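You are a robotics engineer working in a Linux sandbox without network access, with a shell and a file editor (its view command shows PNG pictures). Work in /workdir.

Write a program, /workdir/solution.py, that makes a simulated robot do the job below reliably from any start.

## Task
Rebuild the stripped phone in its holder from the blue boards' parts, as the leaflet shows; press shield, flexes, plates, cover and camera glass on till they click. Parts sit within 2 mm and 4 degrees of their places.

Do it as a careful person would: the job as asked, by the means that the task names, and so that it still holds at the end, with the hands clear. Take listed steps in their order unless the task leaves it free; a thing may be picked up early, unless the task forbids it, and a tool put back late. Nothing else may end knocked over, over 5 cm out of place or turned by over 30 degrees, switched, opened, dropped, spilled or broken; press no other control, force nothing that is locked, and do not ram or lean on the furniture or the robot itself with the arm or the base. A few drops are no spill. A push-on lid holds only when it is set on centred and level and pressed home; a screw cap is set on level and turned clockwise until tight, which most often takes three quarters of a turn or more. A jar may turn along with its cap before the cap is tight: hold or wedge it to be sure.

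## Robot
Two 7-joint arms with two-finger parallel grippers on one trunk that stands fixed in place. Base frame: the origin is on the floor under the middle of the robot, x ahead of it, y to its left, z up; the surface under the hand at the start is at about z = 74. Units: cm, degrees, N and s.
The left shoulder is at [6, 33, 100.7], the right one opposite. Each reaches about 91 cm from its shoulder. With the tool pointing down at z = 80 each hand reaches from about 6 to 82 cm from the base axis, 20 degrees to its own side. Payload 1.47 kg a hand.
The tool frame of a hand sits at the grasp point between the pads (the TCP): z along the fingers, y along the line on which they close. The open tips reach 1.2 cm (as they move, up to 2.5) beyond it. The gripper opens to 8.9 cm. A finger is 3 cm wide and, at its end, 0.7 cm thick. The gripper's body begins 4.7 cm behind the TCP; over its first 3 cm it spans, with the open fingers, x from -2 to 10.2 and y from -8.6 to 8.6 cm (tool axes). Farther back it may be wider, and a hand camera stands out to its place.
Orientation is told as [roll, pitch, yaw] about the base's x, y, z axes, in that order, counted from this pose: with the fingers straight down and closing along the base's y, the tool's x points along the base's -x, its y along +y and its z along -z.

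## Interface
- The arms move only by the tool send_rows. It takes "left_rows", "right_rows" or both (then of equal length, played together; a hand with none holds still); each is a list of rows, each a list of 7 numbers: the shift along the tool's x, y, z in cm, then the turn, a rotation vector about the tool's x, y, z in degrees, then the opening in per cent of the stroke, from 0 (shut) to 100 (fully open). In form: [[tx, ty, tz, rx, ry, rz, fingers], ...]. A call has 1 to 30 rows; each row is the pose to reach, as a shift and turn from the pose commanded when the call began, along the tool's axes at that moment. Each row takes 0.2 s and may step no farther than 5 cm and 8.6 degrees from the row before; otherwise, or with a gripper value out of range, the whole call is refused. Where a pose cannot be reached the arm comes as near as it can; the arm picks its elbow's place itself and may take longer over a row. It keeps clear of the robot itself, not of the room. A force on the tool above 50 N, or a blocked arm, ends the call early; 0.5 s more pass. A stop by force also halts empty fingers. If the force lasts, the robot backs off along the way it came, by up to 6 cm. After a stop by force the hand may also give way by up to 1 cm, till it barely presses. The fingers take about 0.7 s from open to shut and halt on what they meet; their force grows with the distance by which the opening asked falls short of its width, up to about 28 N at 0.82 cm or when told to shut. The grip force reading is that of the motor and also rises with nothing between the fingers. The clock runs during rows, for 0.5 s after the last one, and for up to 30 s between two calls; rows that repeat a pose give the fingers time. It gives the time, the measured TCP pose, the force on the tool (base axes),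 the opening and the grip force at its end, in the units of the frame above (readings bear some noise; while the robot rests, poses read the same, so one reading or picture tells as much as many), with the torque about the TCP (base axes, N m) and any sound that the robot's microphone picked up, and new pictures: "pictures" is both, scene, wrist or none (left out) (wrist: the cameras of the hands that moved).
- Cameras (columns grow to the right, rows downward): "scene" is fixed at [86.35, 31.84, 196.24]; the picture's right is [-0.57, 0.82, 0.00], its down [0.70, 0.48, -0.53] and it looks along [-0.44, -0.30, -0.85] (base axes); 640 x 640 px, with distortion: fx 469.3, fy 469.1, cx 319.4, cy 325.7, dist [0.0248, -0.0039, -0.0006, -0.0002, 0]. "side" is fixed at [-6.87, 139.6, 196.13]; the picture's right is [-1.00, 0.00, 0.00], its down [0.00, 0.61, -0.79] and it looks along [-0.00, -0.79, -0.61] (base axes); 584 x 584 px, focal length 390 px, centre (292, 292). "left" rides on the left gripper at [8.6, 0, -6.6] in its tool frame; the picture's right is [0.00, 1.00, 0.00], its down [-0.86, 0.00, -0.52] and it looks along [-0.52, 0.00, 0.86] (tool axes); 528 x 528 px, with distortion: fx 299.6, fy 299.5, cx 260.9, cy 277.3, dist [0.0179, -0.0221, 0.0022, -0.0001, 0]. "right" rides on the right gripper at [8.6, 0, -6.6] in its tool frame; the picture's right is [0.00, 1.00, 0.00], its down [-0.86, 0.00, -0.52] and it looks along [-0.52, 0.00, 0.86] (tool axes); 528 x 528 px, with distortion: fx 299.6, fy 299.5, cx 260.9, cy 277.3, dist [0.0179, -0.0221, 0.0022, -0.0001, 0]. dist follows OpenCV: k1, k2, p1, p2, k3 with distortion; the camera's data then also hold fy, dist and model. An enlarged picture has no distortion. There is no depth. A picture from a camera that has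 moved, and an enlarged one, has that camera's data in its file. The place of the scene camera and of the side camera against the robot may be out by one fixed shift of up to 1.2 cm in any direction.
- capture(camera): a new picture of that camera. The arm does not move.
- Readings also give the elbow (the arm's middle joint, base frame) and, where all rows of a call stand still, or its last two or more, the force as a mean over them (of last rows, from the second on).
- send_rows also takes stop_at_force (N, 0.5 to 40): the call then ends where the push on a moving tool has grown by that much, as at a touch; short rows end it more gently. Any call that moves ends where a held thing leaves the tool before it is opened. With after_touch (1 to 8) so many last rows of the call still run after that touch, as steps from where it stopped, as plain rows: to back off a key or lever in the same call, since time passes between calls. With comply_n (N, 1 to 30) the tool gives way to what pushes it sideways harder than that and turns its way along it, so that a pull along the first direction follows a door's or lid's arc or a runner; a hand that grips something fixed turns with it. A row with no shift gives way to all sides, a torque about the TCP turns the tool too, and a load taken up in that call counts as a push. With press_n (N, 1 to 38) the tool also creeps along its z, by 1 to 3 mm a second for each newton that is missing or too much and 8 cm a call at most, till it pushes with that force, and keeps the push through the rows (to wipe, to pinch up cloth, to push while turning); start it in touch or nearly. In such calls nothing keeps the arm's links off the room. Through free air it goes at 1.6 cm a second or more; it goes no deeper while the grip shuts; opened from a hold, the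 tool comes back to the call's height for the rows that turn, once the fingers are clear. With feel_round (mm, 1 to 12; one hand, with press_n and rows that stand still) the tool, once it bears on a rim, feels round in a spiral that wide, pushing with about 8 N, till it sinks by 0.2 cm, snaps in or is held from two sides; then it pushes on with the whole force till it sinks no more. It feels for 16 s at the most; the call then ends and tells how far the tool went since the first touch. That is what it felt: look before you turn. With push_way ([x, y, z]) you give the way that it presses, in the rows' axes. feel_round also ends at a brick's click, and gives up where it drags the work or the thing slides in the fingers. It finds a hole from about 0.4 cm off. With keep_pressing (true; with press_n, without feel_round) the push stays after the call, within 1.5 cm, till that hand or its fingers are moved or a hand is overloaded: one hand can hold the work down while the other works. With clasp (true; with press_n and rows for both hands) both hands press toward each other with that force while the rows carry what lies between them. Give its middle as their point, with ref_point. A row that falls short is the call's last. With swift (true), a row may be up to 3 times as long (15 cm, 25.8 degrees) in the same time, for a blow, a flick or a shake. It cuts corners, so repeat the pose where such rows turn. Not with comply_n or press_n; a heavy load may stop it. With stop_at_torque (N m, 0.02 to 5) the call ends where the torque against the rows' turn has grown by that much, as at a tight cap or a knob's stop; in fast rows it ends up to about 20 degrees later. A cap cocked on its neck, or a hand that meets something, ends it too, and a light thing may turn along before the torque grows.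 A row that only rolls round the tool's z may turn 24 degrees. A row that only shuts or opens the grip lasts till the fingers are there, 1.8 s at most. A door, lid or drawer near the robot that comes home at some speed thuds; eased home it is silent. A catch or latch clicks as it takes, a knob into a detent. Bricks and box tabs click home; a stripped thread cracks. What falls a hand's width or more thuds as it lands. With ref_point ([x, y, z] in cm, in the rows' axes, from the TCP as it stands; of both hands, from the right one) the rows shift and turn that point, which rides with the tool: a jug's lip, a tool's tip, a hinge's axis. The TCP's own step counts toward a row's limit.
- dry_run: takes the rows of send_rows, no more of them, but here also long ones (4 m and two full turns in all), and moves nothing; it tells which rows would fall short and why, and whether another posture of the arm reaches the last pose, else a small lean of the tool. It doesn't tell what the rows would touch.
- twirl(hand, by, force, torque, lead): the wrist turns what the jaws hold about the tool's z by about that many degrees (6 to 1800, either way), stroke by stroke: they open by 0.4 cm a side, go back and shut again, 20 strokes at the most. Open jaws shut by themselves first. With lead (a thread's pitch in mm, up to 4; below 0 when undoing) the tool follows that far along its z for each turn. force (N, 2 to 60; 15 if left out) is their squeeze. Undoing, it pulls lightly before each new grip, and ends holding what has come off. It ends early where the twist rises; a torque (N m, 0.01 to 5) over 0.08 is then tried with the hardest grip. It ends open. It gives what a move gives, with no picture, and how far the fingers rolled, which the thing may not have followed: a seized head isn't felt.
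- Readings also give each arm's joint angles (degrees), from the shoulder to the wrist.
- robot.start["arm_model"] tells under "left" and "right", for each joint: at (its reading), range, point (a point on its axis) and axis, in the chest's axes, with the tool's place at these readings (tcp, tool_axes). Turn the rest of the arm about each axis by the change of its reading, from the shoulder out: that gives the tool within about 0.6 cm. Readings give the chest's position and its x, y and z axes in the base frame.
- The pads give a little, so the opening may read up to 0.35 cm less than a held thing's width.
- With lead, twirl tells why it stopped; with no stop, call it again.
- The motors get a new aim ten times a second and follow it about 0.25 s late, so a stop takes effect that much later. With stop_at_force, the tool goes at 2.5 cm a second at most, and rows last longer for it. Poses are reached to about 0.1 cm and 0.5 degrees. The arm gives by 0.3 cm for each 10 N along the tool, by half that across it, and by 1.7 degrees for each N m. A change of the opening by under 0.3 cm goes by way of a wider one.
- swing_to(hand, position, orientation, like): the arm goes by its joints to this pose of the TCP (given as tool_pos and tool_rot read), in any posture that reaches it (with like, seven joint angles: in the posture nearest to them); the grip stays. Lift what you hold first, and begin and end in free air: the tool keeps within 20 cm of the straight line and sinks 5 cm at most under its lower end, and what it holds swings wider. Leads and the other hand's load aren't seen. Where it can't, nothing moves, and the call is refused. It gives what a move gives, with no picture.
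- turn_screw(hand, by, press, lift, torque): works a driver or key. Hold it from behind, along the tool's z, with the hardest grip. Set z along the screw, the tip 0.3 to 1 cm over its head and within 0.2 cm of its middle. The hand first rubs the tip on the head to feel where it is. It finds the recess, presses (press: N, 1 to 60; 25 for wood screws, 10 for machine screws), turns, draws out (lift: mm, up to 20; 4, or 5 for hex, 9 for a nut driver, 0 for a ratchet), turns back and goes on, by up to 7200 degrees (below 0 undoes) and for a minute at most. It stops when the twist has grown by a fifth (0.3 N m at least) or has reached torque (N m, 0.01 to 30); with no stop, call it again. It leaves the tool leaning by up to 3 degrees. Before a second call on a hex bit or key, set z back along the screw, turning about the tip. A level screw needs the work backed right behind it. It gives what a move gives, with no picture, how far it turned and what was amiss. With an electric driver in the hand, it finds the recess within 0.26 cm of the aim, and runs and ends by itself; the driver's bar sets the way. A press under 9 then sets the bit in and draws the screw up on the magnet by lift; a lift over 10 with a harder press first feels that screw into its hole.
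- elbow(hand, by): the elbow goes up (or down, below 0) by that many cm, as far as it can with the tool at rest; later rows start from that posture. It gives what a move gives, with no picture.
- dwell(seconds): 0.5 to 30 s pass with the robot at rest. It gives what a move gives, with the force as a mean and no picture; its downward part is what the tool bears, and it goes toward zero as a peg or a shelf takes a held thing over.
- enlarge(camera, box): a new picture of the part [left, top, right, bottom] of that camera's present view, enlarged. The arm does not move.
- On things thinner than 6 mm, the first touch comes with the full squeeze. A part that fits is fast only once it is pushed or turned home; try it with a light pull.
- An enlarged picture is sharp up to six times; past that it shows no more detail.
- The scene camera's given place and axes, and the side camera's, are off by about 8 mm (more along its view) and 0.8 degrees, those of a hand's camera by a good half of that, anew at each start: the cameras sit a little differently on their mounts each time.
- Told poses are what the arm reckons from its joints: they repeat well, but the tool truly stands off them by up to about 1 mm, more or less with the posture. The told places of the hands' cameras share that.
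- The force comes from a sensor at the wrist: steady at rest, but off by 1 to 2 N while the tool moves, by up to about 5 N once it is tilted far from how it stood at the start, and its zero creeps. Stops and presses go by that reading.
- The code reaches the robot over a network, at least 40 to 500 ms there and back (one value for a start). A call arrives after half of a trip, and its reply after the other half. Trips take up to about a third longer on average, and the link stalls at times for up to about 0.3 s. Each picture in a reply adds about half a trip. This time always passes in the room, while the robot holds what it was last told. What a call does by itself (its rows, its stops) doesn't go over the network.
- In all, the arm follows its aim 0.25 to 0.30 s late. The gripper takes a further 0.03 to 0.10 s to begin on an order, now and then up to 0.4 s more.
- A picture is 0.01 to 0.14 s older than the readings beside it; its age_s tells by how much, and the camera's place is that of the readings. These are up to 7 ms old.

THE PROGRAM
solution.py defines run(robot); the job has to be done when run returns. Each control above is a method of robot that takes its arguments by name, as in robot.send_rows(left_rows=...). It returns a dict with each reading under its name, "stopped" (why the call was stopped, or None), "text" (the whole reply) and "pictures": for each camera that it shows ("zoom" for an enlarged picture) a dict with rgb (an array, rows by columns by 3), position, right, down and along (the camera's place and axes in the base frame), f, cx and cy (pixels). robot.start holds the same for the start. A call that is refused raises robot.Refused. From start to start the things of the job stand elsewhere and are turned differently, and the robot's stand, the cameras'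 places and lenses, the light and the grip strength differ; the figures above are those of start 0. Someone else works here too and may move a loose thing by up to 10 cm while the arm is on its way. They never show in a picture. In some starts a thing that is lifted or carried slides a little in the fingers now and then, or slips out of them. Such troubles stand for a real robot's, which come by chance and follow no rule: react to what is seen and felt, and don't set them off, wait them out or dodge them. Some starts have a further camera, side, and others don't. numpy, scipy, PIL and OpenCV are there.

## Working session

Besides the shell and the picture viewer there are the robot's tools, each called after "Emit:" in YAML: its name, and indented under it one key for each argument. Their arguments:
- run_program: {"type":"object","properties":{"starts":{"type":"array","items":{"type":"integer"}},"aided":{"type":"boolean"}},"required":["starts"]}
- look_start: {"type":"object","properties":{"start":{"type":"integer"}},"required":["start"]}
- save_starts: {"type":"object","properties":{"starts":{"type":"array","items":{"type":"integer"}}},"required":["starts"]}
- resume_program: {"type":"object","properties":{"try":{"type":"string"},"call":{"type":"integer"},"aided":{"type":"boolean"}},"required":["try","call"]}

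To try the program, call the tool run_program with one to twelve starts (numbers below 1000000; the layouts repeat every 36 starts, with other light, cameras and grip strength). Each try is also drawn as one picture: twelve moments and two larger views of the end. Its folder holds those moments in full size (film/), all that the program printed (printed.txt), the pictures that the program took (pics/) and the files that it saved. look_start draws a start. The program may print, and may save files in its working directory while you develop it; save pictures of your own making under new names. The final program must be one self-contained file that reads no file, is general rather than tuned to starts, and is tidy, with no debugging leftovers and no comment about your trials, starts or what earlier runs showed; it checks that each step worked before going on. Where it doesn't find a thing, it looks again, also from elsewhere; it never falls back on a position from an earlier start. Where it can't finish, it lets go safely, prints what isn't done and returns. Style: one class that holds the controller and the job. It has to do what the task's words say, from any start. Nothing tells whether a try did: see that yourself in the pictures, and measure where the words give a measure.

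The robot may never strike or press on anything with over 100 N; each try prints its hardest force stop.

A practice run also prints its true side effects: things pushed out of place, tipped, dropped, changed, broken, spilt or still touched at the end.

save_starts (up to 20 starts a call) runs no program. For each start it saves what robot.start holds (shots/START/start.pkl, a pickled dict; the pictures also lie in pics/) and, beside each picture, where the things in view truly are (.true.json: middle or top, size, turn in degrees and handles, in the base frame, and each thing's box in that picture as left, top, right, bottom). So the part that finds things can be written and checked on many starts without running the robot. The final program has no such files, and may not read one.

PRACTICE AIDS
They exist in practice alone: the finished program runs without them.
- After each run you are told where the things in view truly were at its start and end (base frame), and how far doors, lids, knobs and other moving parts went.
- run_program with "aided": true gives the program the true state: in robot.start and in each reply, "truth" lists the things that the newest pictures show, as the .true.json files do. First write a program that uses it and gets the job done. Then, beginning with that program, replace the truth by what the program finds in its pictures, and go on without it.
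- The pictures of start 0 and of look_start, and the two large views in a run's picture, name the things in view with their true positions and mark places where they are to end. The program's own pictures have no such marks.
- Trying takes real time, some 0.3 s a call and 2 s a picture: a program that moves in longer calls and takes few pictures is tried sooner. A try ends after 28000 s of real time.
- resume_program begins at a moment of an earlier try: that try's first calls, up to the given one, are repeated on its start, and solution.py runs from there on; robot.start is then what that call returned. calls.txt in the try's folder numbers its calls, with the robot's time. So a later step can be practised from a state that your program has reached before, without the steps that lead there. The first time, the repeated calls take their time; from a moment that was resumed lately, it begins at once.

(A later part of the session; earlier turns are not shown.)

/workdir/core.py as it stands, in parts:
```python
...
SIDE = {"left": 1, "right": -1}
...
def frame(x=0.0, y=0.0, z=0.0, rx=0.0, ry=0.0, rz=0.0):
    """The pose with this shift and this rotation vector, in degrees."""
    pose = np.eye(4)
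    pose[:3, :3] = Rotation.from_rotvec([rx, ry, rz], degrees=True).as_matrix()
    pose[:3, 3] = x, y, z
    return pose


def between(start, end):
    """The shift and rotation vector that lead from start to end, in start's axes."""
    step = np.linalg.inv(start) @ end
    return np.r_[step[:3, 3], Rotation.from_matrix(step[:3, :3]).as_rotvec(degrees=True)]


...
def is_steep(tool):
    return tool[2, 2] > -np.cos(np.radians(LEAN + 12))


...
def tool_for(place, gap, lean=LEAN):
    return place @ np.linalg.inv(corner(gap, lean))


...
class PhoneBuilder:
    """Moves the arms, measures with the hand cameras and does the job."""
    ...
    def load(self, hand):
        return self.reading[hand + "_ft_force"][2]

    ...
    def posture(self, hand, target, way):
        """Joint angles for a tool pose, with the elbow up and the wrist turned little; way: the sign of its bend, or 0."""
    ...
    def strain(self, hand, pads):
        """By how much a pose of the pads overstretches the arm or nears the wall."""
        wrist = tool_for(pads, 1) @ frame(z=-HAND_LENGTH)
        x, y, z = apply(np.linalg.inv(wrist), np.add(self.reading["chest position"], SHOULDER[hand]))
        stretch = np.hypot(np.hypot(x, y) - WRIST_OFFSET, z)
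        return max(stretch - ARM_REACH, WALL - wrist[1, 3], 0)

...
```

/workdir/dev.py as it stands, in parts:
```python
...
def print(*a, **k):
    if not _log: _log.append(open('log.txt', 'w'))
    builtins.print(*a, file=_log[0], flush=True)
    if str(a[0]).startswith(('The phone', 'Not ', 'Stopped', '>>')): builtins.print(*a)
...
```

```bash
cd /workdir && cat ev.sh && cat dev.py && cat m4.py && cat mk.py && ./ev.sh 040_start2
```

```text
#!/bin/bash
grep -hE '^(==|DROP|TRUTH|CHANGES|RECOG|EXAM|LAY|LAID|FAILED|REFUSED|GRIP.*None|SLIDE)' runs/$1/log.txt | awk '/^TRUTH/{if($0==p)next;p=$0}1' | sed -e 's/np.float64//g' -e 's/  */ /g' | cut -c1-${W:-170}

# ---------------- debugging harness ----------------
import pickle, base64, time, zlib
np.set_printoptions(suppress=True, linewidth=200, precision=3)
import builtins
_log = []
def print(*a, **k):
    if not _log: _log.append(open('log.txt', 'w'))
    builtins.print(*a, file=_log[0], flush=True)
    if str(a[0]).startswith(('The phone', 'Not ', 'Stopped', '>>')): builtins.print(*a)
_fit = fit; _n = [0]; TAG = ['']; QUIET = [False]; LAST = []
def overlay(shot, edges, pose, blocks):
    im = np.ascontiguousarray((shot.image ** 1.5 * 255).astype('u1')[..., ::-1])
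    v = sight(shot, edges, pose, blocks)
    im = cv2.resize(im, None, fx=2, fy=2, interpolation=cv2.INTER_CUBIC)
    for p in v.pixels: cv2.circle(im, tuple(np.rint((p * 2 + .5) * 16).astype(int)), 20, (0, 0, 255), -1, cv2.LINE_AA, 4)
    return im
def fit(shots, edges, guess, reach, spread, blocks=()):
    pose, q = _fit(shots, edges, guess, reach, spread, blocks); LAST[:] = [shots]
    if QUIET[0]: return pose, q
    _n[0] += 1
    name = f'f{_n[0]:03d}_{TAG[0]}'
    print(f'  fit {name} q={q:.2f} d={between(guess, pose)} at {pose[:3,3]} {yaw_of(pose):.2f}')
    cv2.imwrite(name + '.jpg', np.hstack([overlay(s, edges, pose, blocks) for s in shots]), [1, 88])
    ss = [{**vars(s), 'image': np.rint(s.image ** 2 * 255).astype('u1')} for s in shots]
    pickle.dump((ss, edges, guess, reach, spread, blocks, pose, q), open(name + '.pkl', 'wb'))
    return pose, q
_recognise = recognise; _changes = changes
def pack(sh): return {**vars(sh), 'image': np.rint(sh.image ** 2 * 255).astype('u1')}
def changes(before, after, part):
    r = _changes(before, after, part); _n[0] += 1; print('CHANGES', f'c{_n[0]:03d}', [(x.place[:2].round(1).tolist(), round(float(x.strength), 2)) for x in r[:6]]); PAIR[:] = [before, after]
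    cv2.imwrite(f'c{_n[0]:03d}_{TAG[0]}.jpg', np.hstack([(x.image ** 1.5 * 255).astype('u1')[..., ::-1] for x in (before, after)])); return r
PAIR = []
def recognise(shots, part, spot):
    r = _recognise(shots, part, spot); _n[0] += 1; name = f'r{_n[0]:03d}_{TAG[0]}'; QUIET[0] = False
    print('RECOGNISE', name, spot.place[:2].round(1), [(p[:3, 3].round(1).tolist(), round(yaw_of(p)), round(tilt_of(p)), round(q, 2)) for p, q in r[:3]])
    cv2.imwrite(name + '.jpg', np.hstack([overlay(x, part.solid, r[0][0], ()) for x in shots]), [1, 80])
    pickle.dump(dict(name=part.name, views=[pack(x) for x in shots], before=pack(PAIR[0]), after=pack(PAIR[1]), place=spot.place, best=r[0]), open(name + '.pkl', 'wb'))
    return r
USUAL = ('t:', 'left_', 'right_', 'chest', 'left joints allow', 'right joints allow', 'stopped in')
class Spy:
    def __init__(s, robot, n=0): s._r = robot; s.start = robot.start; s.Refused = robot.Refused; s.n = n
    def __getattr__(s, k):
        f = getattr(s._r, k)
        def g(**kw):
            try: r = f(**kw)
            except s.Refused as e:
                print('REFUSED', k, str(e)[:300]); raise
            if k == 'dry_run':
                s.n += 1; print(f'#{s.n} DRY', {a: (b if a != 'text' else b[:400]) for a, b in r.items() if a in ('text', 'stopped')}); return r
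            s.n += 1
            if k in ('capture', 'enlarge'): return r
            h = kw.get('hand') or ('left' if 'left_rows' in kw else 'right')
            o = Record(reading=r); T = PhoneBuilder.tool(o, h) @ corner(r[h + '_finger_gap'])
            e = between(level(T), T)[3:5]
            print(f"#{s.n} t{r['t']} {h[0]} tip {T[:3,3]} yaw {yaw_of(T):.1f} tilt {e.round(1)} gap {r[h+'_finger_gap']} {r[h+'_gripper_force']}N F {r[h+'_ft_force']} E {np.rint(r[h+'_elbow']).astype(int)} J {np.rint(r[h+'_joint angles']).astype(int)}", str(r['stopped'] or '')[:75], *[l[:260] for l in r['text'].split('\n') if l and not l.strip().startswith(USUAL+('hardest','stops so')) and 'joints allow' not in l])
            return r
        return g
KEEP = ('aim', 'opening', 'mount', 'correction', 'phone', 'floor', 'board', 'fitted', 'active')
class Dev(PhoneBuilder):
    def __init__(s, robot):
        st = pickle.loads(zlib.decompress(base64.b64decode(STATE))) if STATE else None
        spy = Spy(robot, st['n'] if st else 0)
        if st: spy.start = {**robot.start, 'pictures': {h: {**p, 'rgb': np.zeros((528, 528, 3), 'u1')} for h, p in st['lens'].items()}}
        super().__init__(spy)
        if st:
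            for k, v in st['vars'].items(): setattr(s, k, v)
            s.overviews = {h: [] for h in SIDE}
            for n, p in st['poses'].items(): s.parts[n].pose = p; s.parts[n].pedestal = s.board[s.parts[n].hand] @ frame(*s.parts[n].home, PEDESTAL)
    def save(s, name):
        st = dict(n=s.robot.n, vars={k: v for k, v in vars(s).items() if k not in ('robot', 'reading', 'parts', 'overviews', 'exam')}, poses={n: getattr(p, 'pose', None) for n, p in s.parts.items()}, peds={n: getattr(p, 'pedestal', None) for n, p in s.parts.items()},
                  lens={h: {k: v for k, v in s.robot.start['pictures'][h].items() if k != 'rgb'} for h in SIDE})
        pickle.dump(st, open(f'state_{s.robot.n:03d}.pkl', 'wb')); print(f'== {name}: state {s.robot.n} t={s.reading["t"]}')
    def fit_part(s, part):
        s.save(part.name); TAG[0] = part.name.replace(' ', '_'); return super().fit_part(part)
    def inspect(s, part, *a, **k):
        r = super().inspect(part, *a, **k); print('RESULT', part.name, None if r is None else between(np.eye(4), r)[[0, 1, 5]]); return r
    def review(s, names):
        s.save('review'); TAG[0] = 'review'; return super().review(names)
    def feel(s, part, *a, **k):
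        r = super().feel(part, *a, **k); print('HEIGHT', part.name, r if r is None else round(r, 3)); return r
    def slide(s, part, *a, **k):
        print('SLIDE', part.name); return super().slide(part, *a, **k)
    def pick(s, part, *a, **k):
        r = super().pick(part, *a, **k); print('GRIP', part.name, None if r is None else (np.linalg.inv(r) @ corner(part.width))[:3, 3]); return r
    def examine(s, part, spot):
        QUIET[0] = True; s.exam = part; t0 = time.process_time(); r = super().examine(part, spot); QUIET[0] = False
        print('EXAMINED', part.name, r, part.pose[:3, 3].round(2), round(yaw_of(part.pose)), round(tilt_of(part.pose)), 'cpu', round(time.process_time() - t0)); s.truth(part); return r
    def lay_down(s, loose, spot):
        print('LAY', loose.name, 'upright' if loose.upright else 'overturned', loose.shapes[0][2:4], 'heading', round(heading_of(loose.pose)), 'tilt', round(tilt_of(loose.pose)), 'grip', between(np.eye(4), loose.grip).round(1), 'to', round(heading_of(spot)), round(tilt_of(spot)))
        r = super().lay_down(loose, spot); print('LAID', r); return r
    def truth(s, part):
        key = {'battery': 'slim battery', 'dock plate': 'dock cover', 'board plate': 'board cover'}.get(part.name, part.name)
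        for t in s.reading.get('truth') or []:
            if key in t['name']: print('TRUTH', t.get('centre'), t.get('yaw'), t.get('tilt'))
    def best_grip(s, part):
        g, w = super().best_grip(part)
        _, _, _, _, _, bottom, top = part.shapes[0]; depth = part.grip[2, 3]
        pads = part.pose @ frame(z=max(top - 0.25, bottom + 0.05, depth) - depth) @ g
        print('CHOICE', part.name, 'usual' if g is part.grip else (round(yaw_of(g)), g[:3, 3].round(2).tolist(), round(tilt_of(g))), 'room', round(headroom(apply(pads, hand_points(w)), s.table(part.hand), s.obstacles(part)), 2),
              'strain', round(s.strain(part.hand, pads), 1), 'part', part.pose[:3, 3].round(2), round(yaw_of(part.pose)), round(tilt_of(part.pose))); s.truth(part)
        return g, w
    def release(s, part, target):
        print('TARGET', (target @ corner(part.width))[:3, 3]); return super().release(part, target)
    def snap(s, hand, point, size, name):
        sh = s.look(hand, point, size); cv2.imwrite(name + '.png', (sh.image ** 1.5 * 255).astype('u1')[..., ::-1]); return sh
class Drop(Dev):
    armed = None
    def carry(s, part, held, place, height):
        if s.armed is None: return super().carry(part, held, place, height)
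        f, roll = s.armed; s.armed = None; hand = part.hand
        here = s.aim[hand]; end = frame(z=height) @ place @ np.linalg.inv(held); end[2, 3] = max(here[2, 3], end[2, 3]); way = between(here, end)
        n = int(np.ceil(np.linalg.norm(way[:3]) / PACE)); k = int(f * n); at = lambda j: here @ frame(*(way * min(j, n) / n))
        if roll:
            s.move(hand, (at(k), s.opening[hand], PACE)); t = s.tip(hand); there = frame(z=2.5 + 0.3 * part.size) @ t @ frame(rx=roll) @ np.linalg.inv(t) @ s.aim[hand]
            s.travel(hand, there, s.opening[hand]); s.move(hand, (s.aim[hand], part.width + .5, 1), (s.aim[hand], part.width + .5, 1))
        else: s.move(hand, *[(at(j), s.opening[hand] if j <= k else part.width + .25, 1.3) for j in range(1, k + 5)])
        part.pose = level(s.tool(hand) @ held, part.pose[2, 3]); print('DROP', part.name, round(f, 2), roll, s.tip(hand)[:3, 3])
        return None
    def look(s, hand, point, size):
        return super().look(hand, point, size)
    def capture(s, hand):
        r = s.robot.capture(camera=hand); s.seen = r.get('truth') or []; return s.shot(hand, r['pictures'][hand])
    def truth(s, part):
        key = {'battery': 'slim battery', 'dock plate': 'dock cover', 'board plate': 'board cover'}.get(part.name, part.name)
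        for t in getattr(s, 'seen', []):
            if key in t['name']: print('TRUTH', t.get('centre'), t.get('yaw'), t.get('tilt')); s.tilts.setdefault(part.name, t.get('tilt'))
    def place(s, part, held):
        if part.name in s.todo: s.armed = s.todo.pop(part.name)
        return super().place(part, held)
def run(robot):
    b = Drop(robot); b.tilts = {}; rng = np.random.default_rng(int(abs(robot.start['left_tool_pos'][0]) * 100) + SEED); names = list(b.parts); late = rng.random() < LATE
    b.todo = {n: (rng.uniform(.1, 1.02), 0) for n in (names[10:] if late else names[:10])}
    for n in b.todo:
        if b.parts[n].size < 3 and rng.random() < SPILL: b.todo[n] = (rng.uniform(.1, .75), -round(rng.uniform(40, 70)))
    plan = dict(b.todo); b.prepare(); out = []; fails = 0
    for part in b.parts.values():
        if part.seat[0] not in b.fitted: continue
        if not late and part.name not in plan or late and fails > 1: break
        n0 = b.robot.n
        try: b.fit_part(part); res = 'ok'
        except (RuntimeError, robot.Refused) as e:
            fails += 1; res = 'FAIL ' + str(e)[-22:]; print('FAILED', part.name, e); b.let_go(part.hand); b.overview(part.hand); b.truth(part); part.pose = frame(0, 0, 0)
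        if part.name in plan or res != 'ok': out.append(f"{part.name[:9]} {b.tilts.get(part.name)} {res} {b.robot.n - n0}")
    print('>>', ' | '.join(out))
    raise SystemError('end of harness')
SEED = 1; LATE = 0; SPILL = .7
# python3 mk.py            -> final program
# python3 mk.py main.py [state.pkl] -> debug build with that run()
import sys,base64,zlib
s=open('core.py').read()
if len(sys.argv)>1:
    st=base64.b64encode(zlib.compress(open(sys.argv[2],'rb').read())).decode() if len(sys.argv)>2 else ''
    s+=f'\nSTATE={st!r}\n'+open('dev.py').read()+'\n'+open(sys.argv[1]).read()
open('solution.py','w').write(s); compile(s,'solution.py','exec')
== main board: state 46 t=68.4
DROP main board 0.89 0 [74.037 12.419 77.236]
CHANGES c010 [([64.2, 31.2], 0.78), ([67.4, 14.9], 0.73)]
RECOGNISE r011_main_board [67.4 14.9] [([68.2, 14.6, 73.9], -92, 0, 0.94), ([68.2, 14.6, 73.9], -92, 0, 0.94), ([68.2, 14.6, 73.9], -92, 0, 0.94)]
EXAMINED main board True [68.27 14.59 73.89] -92 0 cpu 10
TRUTH [68.4, 14.6, 74.2] -92.0 0
== dock board: state 102 t=144.0
DROP dock board 0.19 -51 [62.361 -8.218 80.379]
CHANGES c019 [([54.8, -2.8], 0.84), ([59.8, -10.4], 0.63)]
RECOGNISE r020_dock_board [54.8 -2.8] [([54.7, -2.8, 74.3], 154, 9, 0.76), ([54.7, -2.8, 74.3], 154, 9, 0.76), ([54.7, -2.8, 74.3], 154, 9, 0.76)]
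EXAMINED dock board True [54.68 -2.77 74.24] 154 9 cpu 11
TRUTH [54.7, -2.7, 74.2] -26.0 173
LAY dock board upright (2.3, 1.6) heading -116 tilt 9 grip [ 0. 0. -0.1 0. 0. 90. ] to 0 0
REFUSED swing_to it found no way there; nothing moved
FAILED dock board the right hand does not get the dock board to its place
TRUTH [62.7, 7.5, 74.2] 80.0 173
== front camera: state 149 t=224.3
DROP front camera 0.23 -56 [60.457 25.148 80.029]
CHANGES c023 [([60.5, 22.1], 0.88), ([60.9, 24.2], 0.8), ([59.7, 24.9], 0.79), ([57.0, 28.3], 0.75), ([69.1, 3.1], 0.33), ([74.0, 0.2], 0.3)]
RECOGNISE r024_front_camera [60.5 22.1] [([60.7, 22.0, 75.2], 104, 148, 0.52), ([60.7, 22.0, 75.2], -76, 148, 0.52), ([60.7, 22.1, 75.2], 108, 149, 0.51)]
EXAMINED front camera False [60.3 25.12 75.2 ] -89 0 cpu 4
TRUTH [60.2, 25.0, 74.8] -76.0 0
RECOGNISE r025_front_camera [60.9 24.2] [([60.9, 24.1, 74.9], 91, 170, 0.77), ([60.9, 24.1, 74.9], -89, 170, 0.77), ([60.9, 24.1, 74.9], 1, 170, 0.75)]
EXAMINED front camera False [60.3 25.12 75.2 ] -89 0 cpu 5
RECOGNISE r026_front_camera [59.7 24.9] [([60.1, 25.0, 74.6], 14, 0, 0.96), ([60.1, 25.0, 74.6], -166, 0, 0.96), ([60.1, 25.0, 74.6], 14, 0, 0.96)]
EXAMINED front camera True [60.17 25. 74.47] -76 0 cpu 4
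LAY front camera upright (0.9, 0.9) heading 14 tilt 0 grip [ 0. 0. 0.2 -31.3 -31.3 86. ] to -50 0
LAID True
CHANGES c035 [([60.5, 22.1], 0.87), ([60.9, 24.2], 0.8), ([57.0, 28.3], 0.75), ([63.3, 9.4], 0.74), ([74.7, 11.7], 0.38), ([69.4, 21.8], 0.33)]
RECOGNISE r036_front_camera [60.5 22.1] [([60.6, 22.0, 74.8], -74, 174, 0.56), ([60.6, 22.0, 74.8], 106, 174, 0.56), ([60.8, 22.2, 74.8], 104, 166, 0.5)]
EXAMINED front camera True [60.63 21.99 75.09] -74 174 cpu 5
TRUTH [64.0, 8.9, 74.4] -106.0 90
LAY front camera overturned ((0.9), (0.9000000000000001)) heading 16 tilt 6 grip [ 0. 0. 0.1 -15.7 15.7 -89. ] to 0 0
GRIP front camera None
LAID False
CHANGES c042 [([60.5, 22.1], 0.87), ([61.0, 24.1], 0.8), ([57.0, 28.3], 0.74), ([63.3, 9.4], 0.74), ([61.0, 7.8], 0.4), ([69.1, 2.8], 0.39)]
RECOGNISE r043_front_camera [60.5 22.1] [([60.6, 22.2, 74.8], 106, 168, 0.61), ([60.6, 22.2, 74.8], -74, 168, 0.61), ([60.6, 22.2, 74.8], 17, 168, 0.61)]
EXAMINED front camera True [60.6 22.14 75.08] -74 168 cpu 5
LAY front camera overturned ((0.9), (0.9000000000000001)) heading 16 tilt 12 grip [ 0. 0. 0.1 0. 0. 90. ] to -50 0
GRIP front camera None
LAID False
CHANGES c049 [([60.3, 22.0], 0.87), ([60.9, 24.1], 0.8), ([57.0, 28.2], 0.74), ([63.3, 9.3], 0.74), ([61.0, 7.6], 0.38), ([69.1, 15.1], 0.33)]
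```

```bash
cd /workdir && ls runs/040_start2 | head -80 && cat mont.py && python3 mont.py 2 1056 runs/040_start2/c023*.jpg runs/040_start2/c035*.jpg
```

```text
c010_main_board.jpg
c019_dock_board.jpg
c023_front_camera.jpg
c035_front_camera.jpg
c042_front_camera.jpg
c049_front_camera.jpg
calls.txt
f001_.jpg
f001_.pkl
f002_.jpg
f002_.pkl
f003_.jpg
f003_.pkl
f004_.jpg
f004_.pkl
f005_.jpg
f005_.pkl
f006_.jpg
f006_.pkl
f007_.jpg
f007_.pkl
f008_.jpg
f008_.pkl
f009_main_board.jpg
f009_main_board.pkl
f012_main_board.jpg
f012_main_board.pkl
f013_main_board.jpg
f013_main_board.pkl
f014_main_board.jpg
f014_main_board.pkl
f015_main_board.jpg
f015_main_board.pkl
f016_main_board.jpg
f016_main_board.pkl
f017_main_board.jpg
f017_main_board.pkl
f018_dock_board.jpg
f018_dock_board.pkl
f021_dock_board.jpg
f021_dock_board.pkl
f022_front_camera.jpg
f022_front_camera.pkl
f027_front_camera.jpg
f027_front_camera.pkl
f028_front_camera.jpg
f028_front_camera.pkl
f029_front_camera.jpg
f029_front_camera.pkl
f030_front_camera.jpg
f030_front_camera.pkl
f031_front_camera.jpg
f031_front_camera.pkl
f032_front_camera.jpg
f032_front_camera.pkl
f033_front_camera.jpg
f033_front_camera.pkl
f034_front_camera.jpg
f034_front_camera.pkl
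f037_front_camera.jpg
f037_front_camera.pkl
f038_front_camera.jpg
f038_front_camera.pkl
f039_front_camera.jpg
f039_front_camera.pkl
f040_front_camera.jpg
f040_front_camera.pkl
f041_front_camera.jpg
f041_front_camera.pkl
f044_front_camera.jpg
f044_front_camera.pkl
f045_front_camera.jpg
f045_front_camera.pkl
f046_front_camera.jpg
f046_front_camera.pkl
f047_front_camera.jpg
f047_front_camera.pkl
f048_front_camera.jpg
f048_front_camera.pkl
film
# python3 mont.py cols size files...
import sys,cv2,numpy as np,os
c,s=int(sys.argv[1]),int(sys.argv[2]); ims=[]
for f in [f for f in sys.argv[3:] if not f.endswith('.pkl')]:
    im=cv2.imread(f)
    for k in range(max(1,round(im.shape[1]/im.shape[0]))):
        w=im.shape[0]; a=cv2.resize(im[:,k*w:(k+1)*w] if im.shape[1]>=1.9*w else im,(s,s),interpolation=cv2.INTER_AREA); cv2.putText(a,os.path.basename(f)[:-4],(3,14),0,.5,(0,255,255),1); ims.append(a)
ims+=[ims[0]*0]*(-len(ims)%c)
cv2.imwrite('/workdir/tmp/a.png',np.vstack([np.hstack(ims[i:i+c]) for i in range(0,len(ims),c)]))
```

```bash
cd /workdir && sed -n '/== dock board/,/== front camera/p' runs/040_start2/log.txt | cut -c1-230
```

```text
== dock board: state 102 t=144.0
#103 t145.2 l tip [73.712 12.839 84.989] yaw -90.1 tilt [0.2 0. ] gap 0.0 18.6N F [-0.3, -0.1, 0.7] E [ 29  24 117] J [  16   46   20   77  110  -33 -102] 
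#104 t148.2 l tip [54.004 30.    89.989] yaw -90.1 tilt [-13.7  -0. ] gap 0.0 18.7N F [-0.3, 0.2, 0.3] E [  6  31 130] J [-14 -10  18 148   3  10   2] 
#105 t149.9 r tip [51.924 -3.64  98.029] yaw -90.1 tilt [-13.9  -0. ] gap 0.0 18.3N F [0.2, -0.4, -0.4] E [  9 -31 130] J [ 56  -3 -18 122 -32  39  59] 
#106 t150.7 r tip [51.944 -3.686 98.039] yaw -90.0 tilt [-13.9   0.1] gap 0.0 18.5N F [-0.1, 0.0, 0.0] E [  9 -31 130] J [ 56  -3 -19 122 -31  39  59] 
#108 t153.7 r tip [ 59.632 -10.642  84.197] yaw -82.7 tilt [0.1 0.1] gap 0.0 18.8N F [0.6, 0.4, -0.1] E [ 15 -20 126] J [ 68  23 -37 136  27 -17   2] 
#109 t155.6 r tip [ 59.714 -10.528  76.901] yaw -82.7 tilt [0.2 0.1] gap 3.0 0.0N F [0.4, 0.0, 0.0] E [ 20 -18 122] J [ 54  34 -23 135  20 -27  10] 
#110 t156.4 r tip [ 59.729 -10.609  76.959] yaw -82.7 tilt [0.1 0.1] gap 3.0 0.0N F [0.3, 0.4, 0.2] E [ 20 -18 122] J [ 54  34 -23 135  20 -27  10] 
  fit f018_dock_board q=0.98 d=[0.026 0.039 0.    0.    0.    0.34 ] at [ 59.765 -10.682  75.285] -82.65
#112 DRY {'stopped': None, 'text': 'every row is in reach'}
#113 t158.3 r tip [ 59.79  -10.723  76.299] yaw -82.8 tilt [0.1 0. ] gap 3.0 0.1N F [0.4, 0.2, 0.4] E [ 20 -18 122] J [ 53  35 -23 134  19 -28  11] 
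#114 t159.7 r tip [ 59.799 -10.699  75.209] yaw -82.7 tilt [0.1 0.1] gap 3.0 0.0N F [0.6, 0.3, 0.2] E [ 21 -17 121] J [ 52  36 -22 134  18 -29  12] 
#115 t161.1 r tip [ 59.809 -10.696  75.189] yaw -82.7 tilt [0.1 0.1] gap 2.27 9.4N F [0.6, 0.3, 0.5] E [ 21 -17 121] J [ 52  36 -22 134  18 -29  12] 
#116 t162.5 r tip [ 59.789 -10.706  77.149] yaw -82.7 tilt [0.1 0.1] gap 2.27 8.3N F [0.3, -0.1, -0.1] E [ 20 -18 123] J [ 53  33 -23 135  20 -27  10] 
GRIP dock board [ 0.019  0.042 -0.095]
#117 t163.9 r tip [62.371 -8.201 77.149] yaw -83.9 tilt [0.1 0.1] gap 2.27 8.5N F [0.2, 0.1, 0.4] E [ 20 -16 121] J [ 57  38 -26 127  24 -22  10] 
#118 t167.2 r tip [62.335 -8.195 80.346] yaw -84.0 tilt [-51.    0.2] gap 2.27 9.0N F [-0.7, -0.2, -0.3] E [ 27 -19 117] J [ 40  48 -26  73  22  69   5] 
#119 t168.0 r tip [62.36  -8.219 80.353] yaw -84.0 tilt [-50.9   0.1] gap 2.27 8.7N F [-0.7, -0.2, 0.0] E [ 27 -19 117] J [ 40  48 -26  74  22  69   5] 
#120 t169.2 r tip [62.361 -8.218 80.379] yaw -84.0 tilt [-50.9   0.1] gap 2.77 0.1N F [-0.7, -0.1, 0.1] E [ 27 -19 117] J [ 40  48 -26  74  22  69   5] 
DROP dock board 0.19 -51 [62.361 -8.218 80.379]
#121 t170.3 r tip [62.465 -8.278 85.036] yaw -84.0 tilt [-50.8   0.1] gap 2.77 0.1N F [-0.3, -0.6, -0.5] E [ 26 -20 118] J [ 39  45 -27  70  21  75   6] 
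#122 t172.2 r tip [51.901 -3.661 98.005] yaw -89.9 tilt [-14.1   0.2] gap 2.77 0.0N F [-0.1, 0.0, -0.3] E [  9 -31 130] J [ 60  -3 -23 122 -31  39  58] 
#123 t173.5 r tip [51.924 -3.691 98.049] yaw -89.9 tilt [-14.1   0.2] gap 0.0 18.8N F [0.1, 0.1, 0.1] E [  9 -31 130] J [ 60  -3 -23 122 -31  39  58] 
CHANGES c019 [([54.8, -2.8], 0.84), ([59.8, -10.4], 0.63)]
#125 t175.6 r tip [48.124 -7.859 84.159] yaw -89.9 tilt [-13.7  -0.2] gap 0.0 18.4N F [0.1, 0.7, 0.1] E [ 11 -29 130] J [ 55   2 -24 140 -55  18  82] 
#126 t176.8 r tip [48.059 -7.826 81.349] yaw -89.9 tilt [-14.    0.1] gap 0.0 18.7N F [-0.4, 0.3, 0.3] E [ 12 -27 129] J [ 55   7 -25 140 -61  14  89] 
#127 t177.7 r tip [48.049 -7.811 81.369] yaw -89.9 tilt [-14.    0.2] gap 0.0 18.8N F [-0.2, 0.4, 0.2] E [ 12 -27 129] J [ 55   7 -24 140 -61  14  88] 
#129 t180.0 r tip [41.104 -2.811 81.409] yaw -89.9 tilt [-13.9   0.2] gap 0.0 18.9N F [0.0, 0.3, -0.3] E [ 11 -28 130] J [ 62   3 -18 142 -62  23  99] 
#130 t180.8 r tip [41.119 -2.811 81.389] yaw -89.9 tilt [-14.    0.2] gap 0.0 19.0N F [0.3, -0.2, 0.1] E [ 10 -28 130] J [ 62   3 -18 142 -61  23  99] 
#132 t183.2 r tip [48.059  2.164 81.379] yaw -89.9 tilt [-14.    0.1] gap 0.0 19.1N F [0.3, 0.0, 0.2] E [ 14 -23 127] J [ 58  16 -16 126 -49  22  88] 
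#133 t184.0 r tip [48.069  2.169 81.379] yaw -89.9 tilt [-14.    0.2] gap 0.0 18.7N F [0.2, -0.3, 0.3] E [ 14 -23 127] J [ 58  16 -16 127 -50  22  88] 
RECOGNISE r020_dock_board [54.8 -2.8] [([54.7, -2.8, 74.3], 154, 9, 0.76), ([54.7, -2.8, 74.3], 154, 9, 0.76), ([54.7, -2.8, 74.3], 154, 9, 0.76)]
EXAMINED dock board True [54.68 -2.77 74.24] 154 9 cpu 11
TRUTH [54.7, -2.7, 74.2] -26.0 173
CHOICE dock board (90, [0.0, 0.0, -0.07], 0) room 0.21 strain 0 part [54.68 -2.77 74.24] 154 9
TRUTH [54.7, -2.7, 74.2] -26.0 173
LAY dock board upright (2.3, 1.6) heading -116 tilt 9 grip [ 0.   0.  -0.1  0.   0.  90. ] to 0 0
#135 t197.7 r tip [54.7   -2.754 76.782] yaw -116.0 tilt [8.1 3.3] gap 2.27 0.0N F [-0.1, 0.6, 0.1] E [ 15 -15 123] J [ 69  33 -26 117 -72  38 139] 
#136 t198.5 r tip [54.655 -2.783 76.769] yaw -116.0 tilt [8.  3.2] gap 2.27 0.0N F [0.1, 0.5, 0.1] E [ 15 -15 123] J [ 69  33 -26 117 -73  38 139] 
  fit f021_dock_board q=0.81 d=[ 0.005 -0.035  0.     0.    -0.     0.835] at [54.687 -2.734 74.238] 154.51
#138 t199.7 r tip [54.702 -2.773 75.248] yaw -115.3 tilt [8.  2.9] gap 2.27 0.0N F [0.0, 0.1, 0.1] E [ 15 -14 122] J [ 69  35 -26 117 -74  37 141] 
#139 t201.1 r tip [54.68  -2.737 74.197] yaw -115.2 tilt [7.9 3. ] gap 2.27 0.0N F [-0.2, 0.2, 0.1] E [ 16 -14 121] J [ 69  37 -26 116 -74  36 142] 
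#140 t202.5 r tip [54.693 -2.728 74.214] yaw -115.2 tilt [7.9 3. ] gap 1.6 8.9N F [0.1, 0.2, 0.0] E [ 16 -14 121] J [ 69  37 -26 116 -74  37 142] 
#141 t204.2 r tip [54.681 -2.732 77.194] yaw -115.3 tilt [7.9 3. ] gap 1.6 8.6N F [0.1, 0.3, 0.0] E [ 15 -15 123] J [ 69  32 -26 118 -73  38 138] 
GRIP dock board [ 0.    -0.007 -0.025]
#142 t209.8 r tip [62.734  7.534 77.821] yaw -10.4 tilt [ 0.5 -0.2] gap 1.6 8.4N F [0.4, -0.1, 0.3] E [ 34 -23 101] J [  15   81   28   25 -165  -54  108]  right hand out of reach, approached as far as the arm can: row 25 (row 25:
#143 t211.2 r tip [62.579  7.525 85.03 ] yaw -10.8 tilt [ 0.4 -0.6] gap 1.6 8.1N F [0.2, -0.1, 0.0] E [ 34 -23 105] J [  16   73   26   26 -165  -58  114] 
REFUSED swing_to it found no way there; nothing moved
FAILED dock board the right hand does not get the dock board to its place
#144 t216.8 r tip [62.679  7.422 74.282] yaw -10.3 tilt [ 0.5 -0.6] gap 1.6 9.1N F [0.3, 0.0, 1.1] E [ 34 -23 100] J [  16   82   17   28 -150  -52  100] stopped in row 22 (right hand): the force on the tool changed by as much as
#145 t218.1 r tip [62.669  7.42  74.283] yaw -10.3 tilt [ 0.5 -0.6] gap 2.13 0.1N F [0.5, -0.1, 0.2] E [ 34 -23 100] J [  16   82   17   28 -150  -52  100] 
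#146 t220.0 r tip [62.69   7.353 84.982] yaw -10.7 tilt [ 0.4 -0.7] gap 2.13 0.0N F [0.3, -0.3, 0.3] E [ 34 -23 104] J [  19   73    8   26 -144  -60  108] 
#147 t223.3 r tip [51.946 -3.669 97.968] yaw -90.1 tilt [-13.8  -0.2] gap 2.13 0.0N F [-0.2, 0.7, 0.1] E [  9 -31 130] J [ 52  -3 -14 122 -31  39  59] 
#148 t224.3 r tip [51.984 -3.729 98.009] yaw -90.1 tilt [-13.9  -0.2] gap 0.0 16.9N F [-0.2, 0.2, 0.2] E [  9 -31 130] J [ 52  -2 -14 122 -31  39  59] 
TRUTH [62.7, 7.5, 74.2] 80.0 173
== front camera: state 149 t=224.3
```

View /workdir/tmp/a.png

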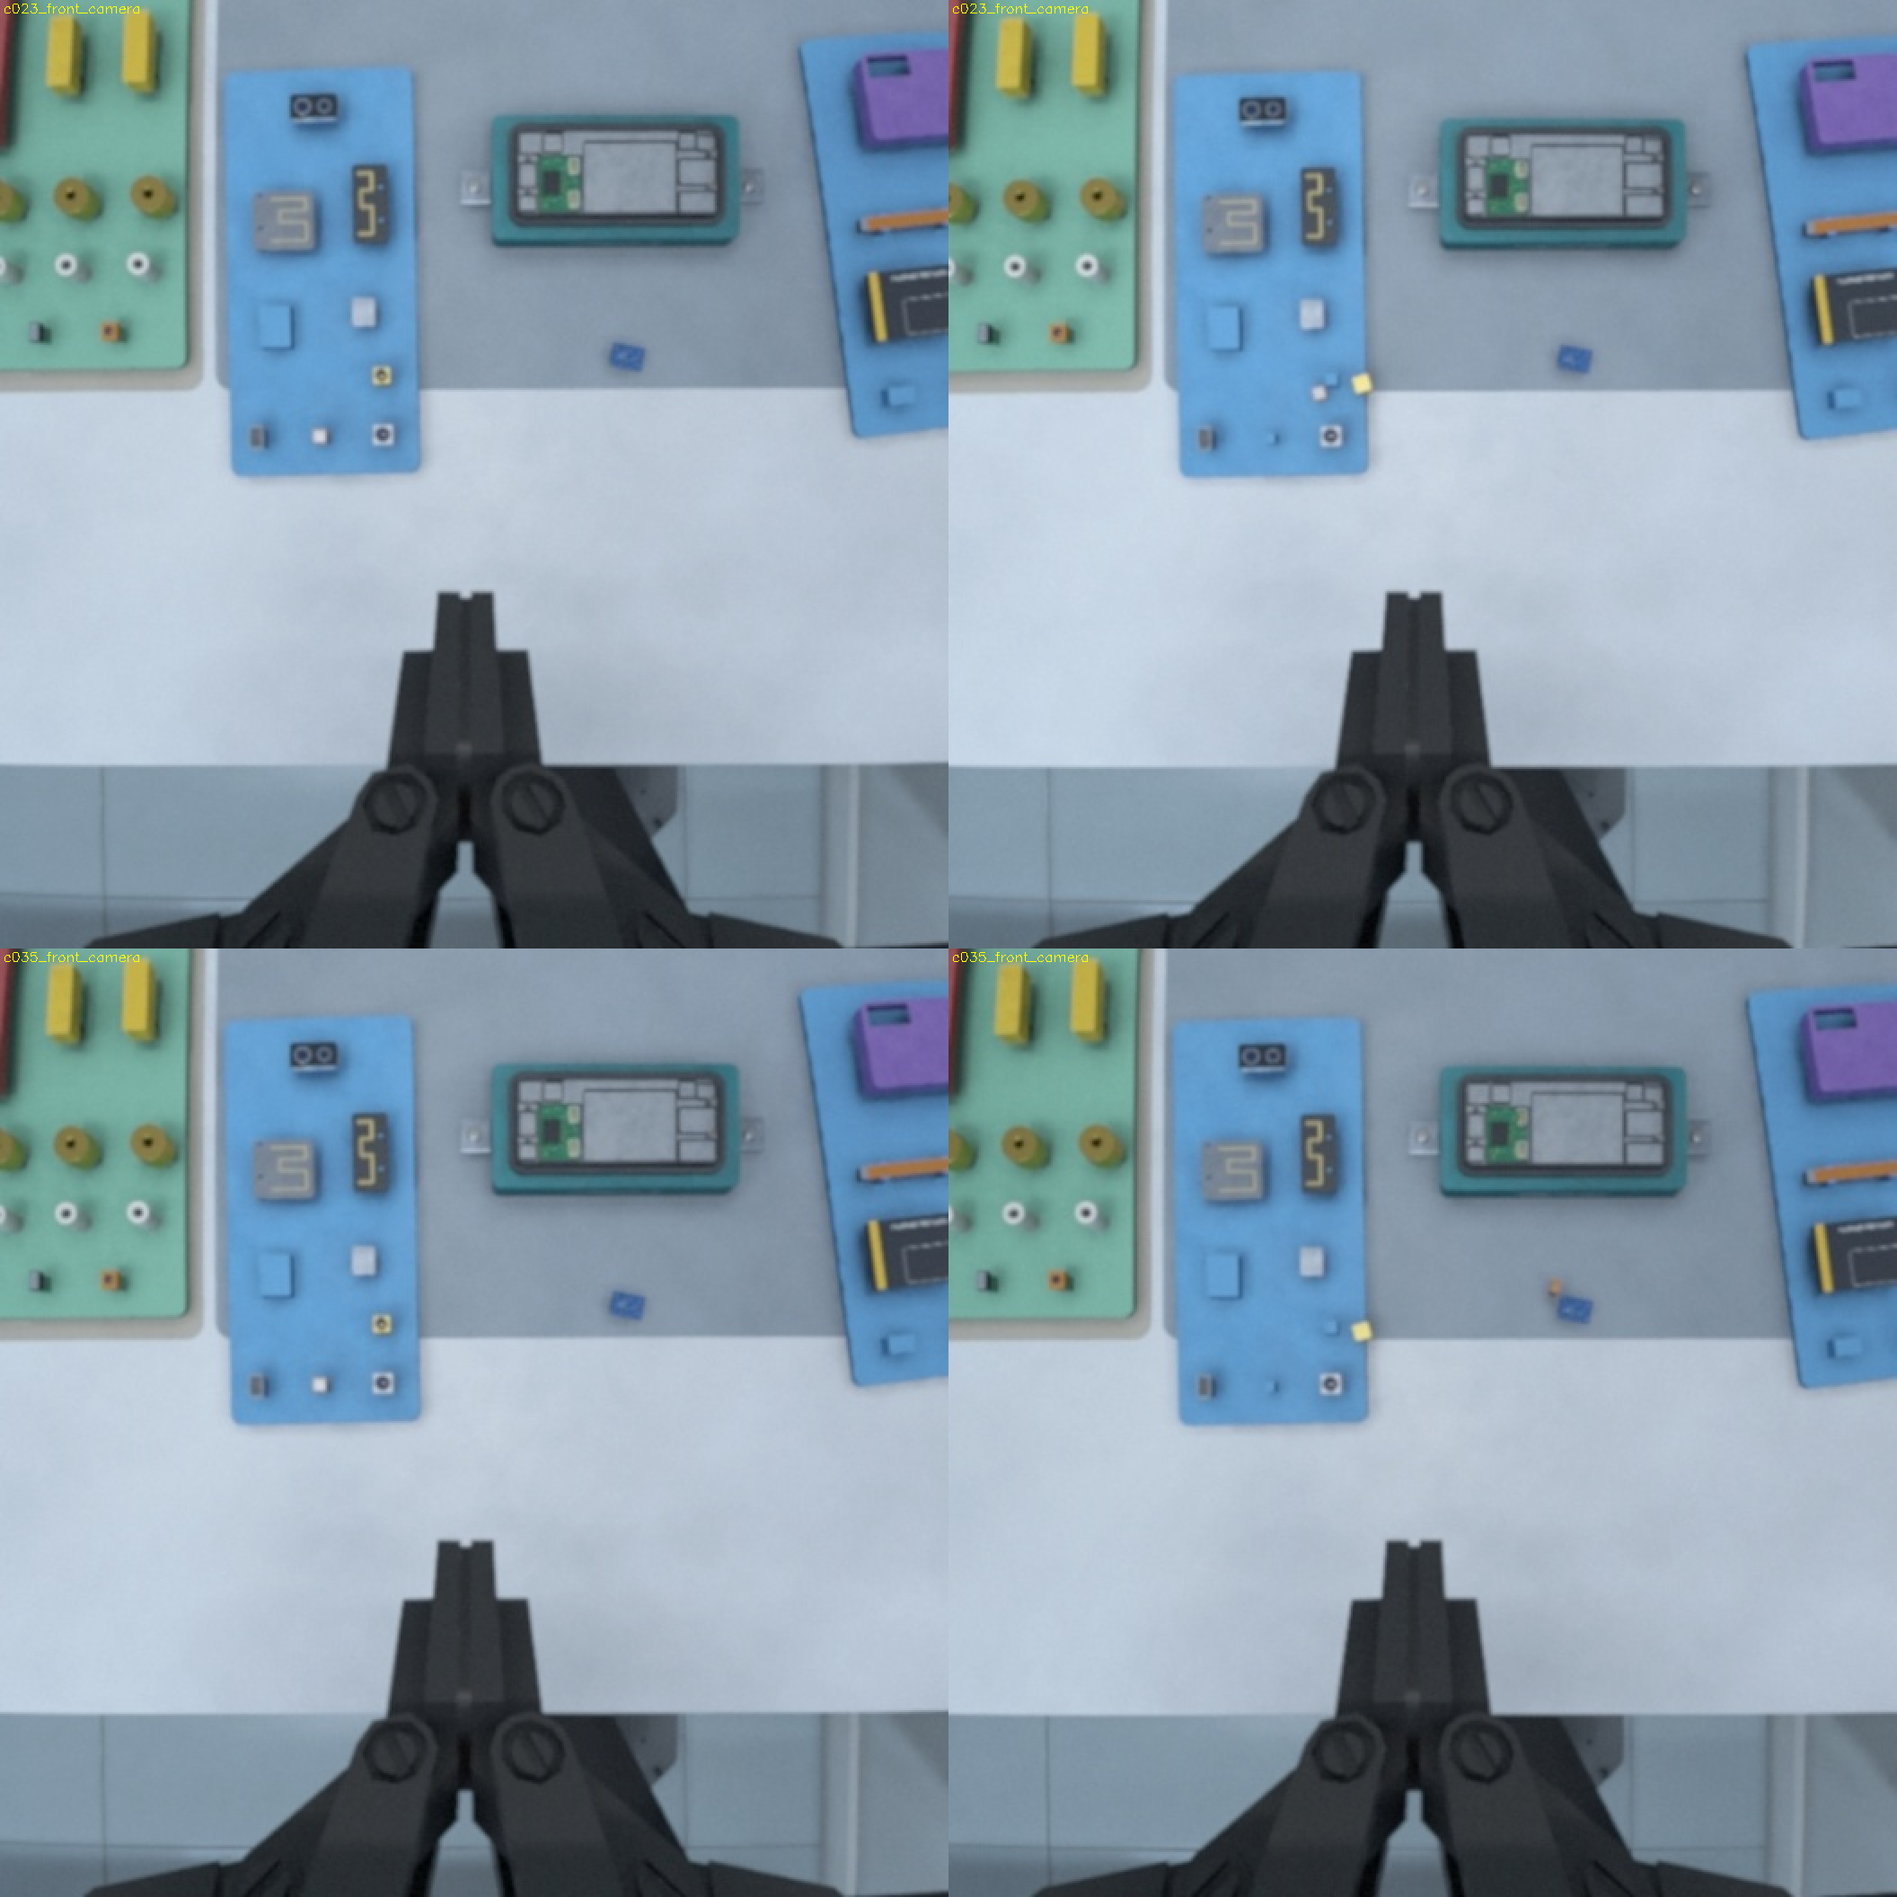

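```bash
cd /workdir && ls shots | head -3; cat ed.py; cat > tmp/ikmap.py <<'E'
import pickle,sys,glob
sys.path.insert(0,'/workdir')
from core import *
import core
st=pickle.load(open(sorted(glob.glob('shots/*/start.pkl'))[0],'rb'))
class R: start=st
b=PhoneBuilder(R)
print(st['arm_model']['right']['range'])
def res(hand,target,q):
    model=st['arm_model'][hand]
    chest, tool = frame(*st["chest position"]), frame(*model["tcp"])
    chest[:3, :3], tool[:3, :3] = np.transpose(st["chest axes"]), np.transpose(model["tool_axes"])
    pose=chest
    for point, axis, turn in zip(np.array(model["point"]), np.array(model["axis"]), np.array(q) - model["at"]):
        pose = pose @ frame(*point, *(axis * turn)) @ frame(*-point)
    return np.linalg.norm(between(pose@tool,target))
from multiprocessing import Pool
def f(a):
    hand,x,y,h,lean=a
    pads=frame(x,y,74.2,rz=h*-SIDE[hand]-90)@frame(rx=lean-45)
    t=tool_for(pads,1); q=b.posture(hand,t,1 if is_steep(t) else 0)
    return f'{x},{y},h{h},l{lean}: {np.rint(q).astype(int).tolist()} r{res(hand,t,q):.1f} s{b.strain(hand,pads):.0f}'
jobs=[('right',x,y,h,l) for x,y in((63,8),(58,4),(50,8),(50,3),(45,3)) for h,l in((-40,45),(0,45),(50,45),(90,45),(0,66),(0,-14),(0,-38))]
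with Pool(4) as p:
    for r in p.map(f,jobs): print(r)
E
nproc; python3 tmp/ikmap.py
```

```text
0
1
10
# tiny edit helper: rep(old,new), method(name,text)
import re
S={'s':open('/workdir/core.py').read()}
def rep(a,b):
    assert S['s'].count(a)==1,(S['s'].count(a),a); S['s']=S['s'].replace(a,b)
def method(name,text,indent='    '):
    s=S['s']; m=re.search(r'^'+indent+r'def '+name+r'\(',s,re.M); assert m,name
    e=re.compile(r'^\n+(?=('+indent+r'(def |# |@))|def |class )',re.M).search(s,m.end())
    S['s']=s[:m.start()]+(text.strip('\n')+'\n' if text else '')+s[e.start()+(0 if text else 1):]
def save(): open('/workdir/core.py','w').write(S['s']); compile(S['s'],'core','exec')
2
[[-175.0, 175.0], [-116.0, 118.0], [-175.0, 175.0], [-3.0, 181.0], [-175.0, 175.0], [-95.0, 178.0], [-175.0, 175.0]]
63,8,h-40,l45: [62, 64, -24, 64, -28, 58, 107] r0.1 s0
63,8,h0,l45: [60, 49, -27, 95, -61, 13, 105] r0.0 s0
63,8,h50,l45: [39, 54, -22, 91, -72, -31, 65] r0.1 s0
63,8,h90,l45: [40, 53, -19, 83, 80, 53, -116] r0.0 s0
63,8,h0,l66: [65, 51, -24, 96, -105, 33, 151] r0.0 s0
63,8,h0,l-14: [36, 79, -17, 23, 24, 89, 28] r4.2 s5
63,8,h0,l-38: [29, 81, -7, 23, 25, 105, 28] r13.0 s15
58,4,h-40,l45: [67, 52, -24, 87, -35, 50, 115] r0.0 s0
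58,4,h0,l45: [61, 40, -26, 108, -83, 15, 124] r0.1 s0
58,4,h50,l45: [41, 45, -21, 113, -53, -35, 41] r0.0 s0
58,4,h90,l45: [42, 43, -20, 100, 83, 52, -125] r0.0 s0
58,4,h0,l66: [69, 43, -24, 111, -112, 38, 160] r0.0 s0
58,4,h0,l-14: [41, 65, -21, 50, 26, 80, 22] r0.1 s0
58,4,h0,l-38: [30, 81, -12, 23, 29, 108, 26] r7.3 s9
50,8,h-40,l45: [76, 49, -24, 91, -33, 55, 121] r0.0 s0
50,8,h0,l45: [72, 36, -26, 114, -78, 21, 127] r0.0 s0
50,8,h50,l45: [54, 40, -21, 128, -32, -36, 28] r0.0 s0
50,8,h90,l45: [53, 36, -21, 112, 92, 46, -129] r0.0 s0
50,8,h0,l66: [81, 41, -24, 116, -100, 43, 157] r0.0 s0
50,8,h0,l-14: [52, 54, -21, 72, 27, 70, 25] r0.1 s0
50,8,h0,l-38: [36, 82, -17, 23, 36, 108, 30] r2.7 s4
50,3,h-40,l45: [75, 42, -24, 103, -39, 50, 124] r0.0 s0
50,3,h0,l45: [68, 31, -25, 121, -92, 20, 136] r0.0 s0
50,3,h50,l45: [49, 38, -22, 133, -35, -41, 24] r0.0 s0
50,3,h90,l45: [48, 33, -22, 118, 90, 48, -133] r0.0 s0
50,3,h0,l66: [78, 37, -24, 124, -109, 44, 163] r0.0 s0
50,3,h0,l-14: [51, 47, -21, 84, 26, 66, 21] r0.0 s0
50,3,h0,l-38: [35, 79, -20, 29, 36, 108, 25] r0.5 s1
45,3,h-40,l45: [80, 38, -25, 109, -39, 51, 129] r0.0 s0
45,3,h0,l45: [75, 27, -25, 127, -91, 24, 140] r0.0 s0
45,3,h50,l45: [56, 34, -22, 143, -26, -45, 19] r0.0 s0
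45,3,h90,l45: [54, 27, -23, 127, 95, 45, -137] r0.0 s0
45,3,h0,l66: [86, 34, -24, 130, -104, 47, 164] r0.0 s0
45,3,h0,l-14: [56, 40, -22, 96, 26, 60, 22] r0.0 s0
45,3,h0,l-38: [44, 62, -20, 62, 35, 95, 19] r0.1 s0
```

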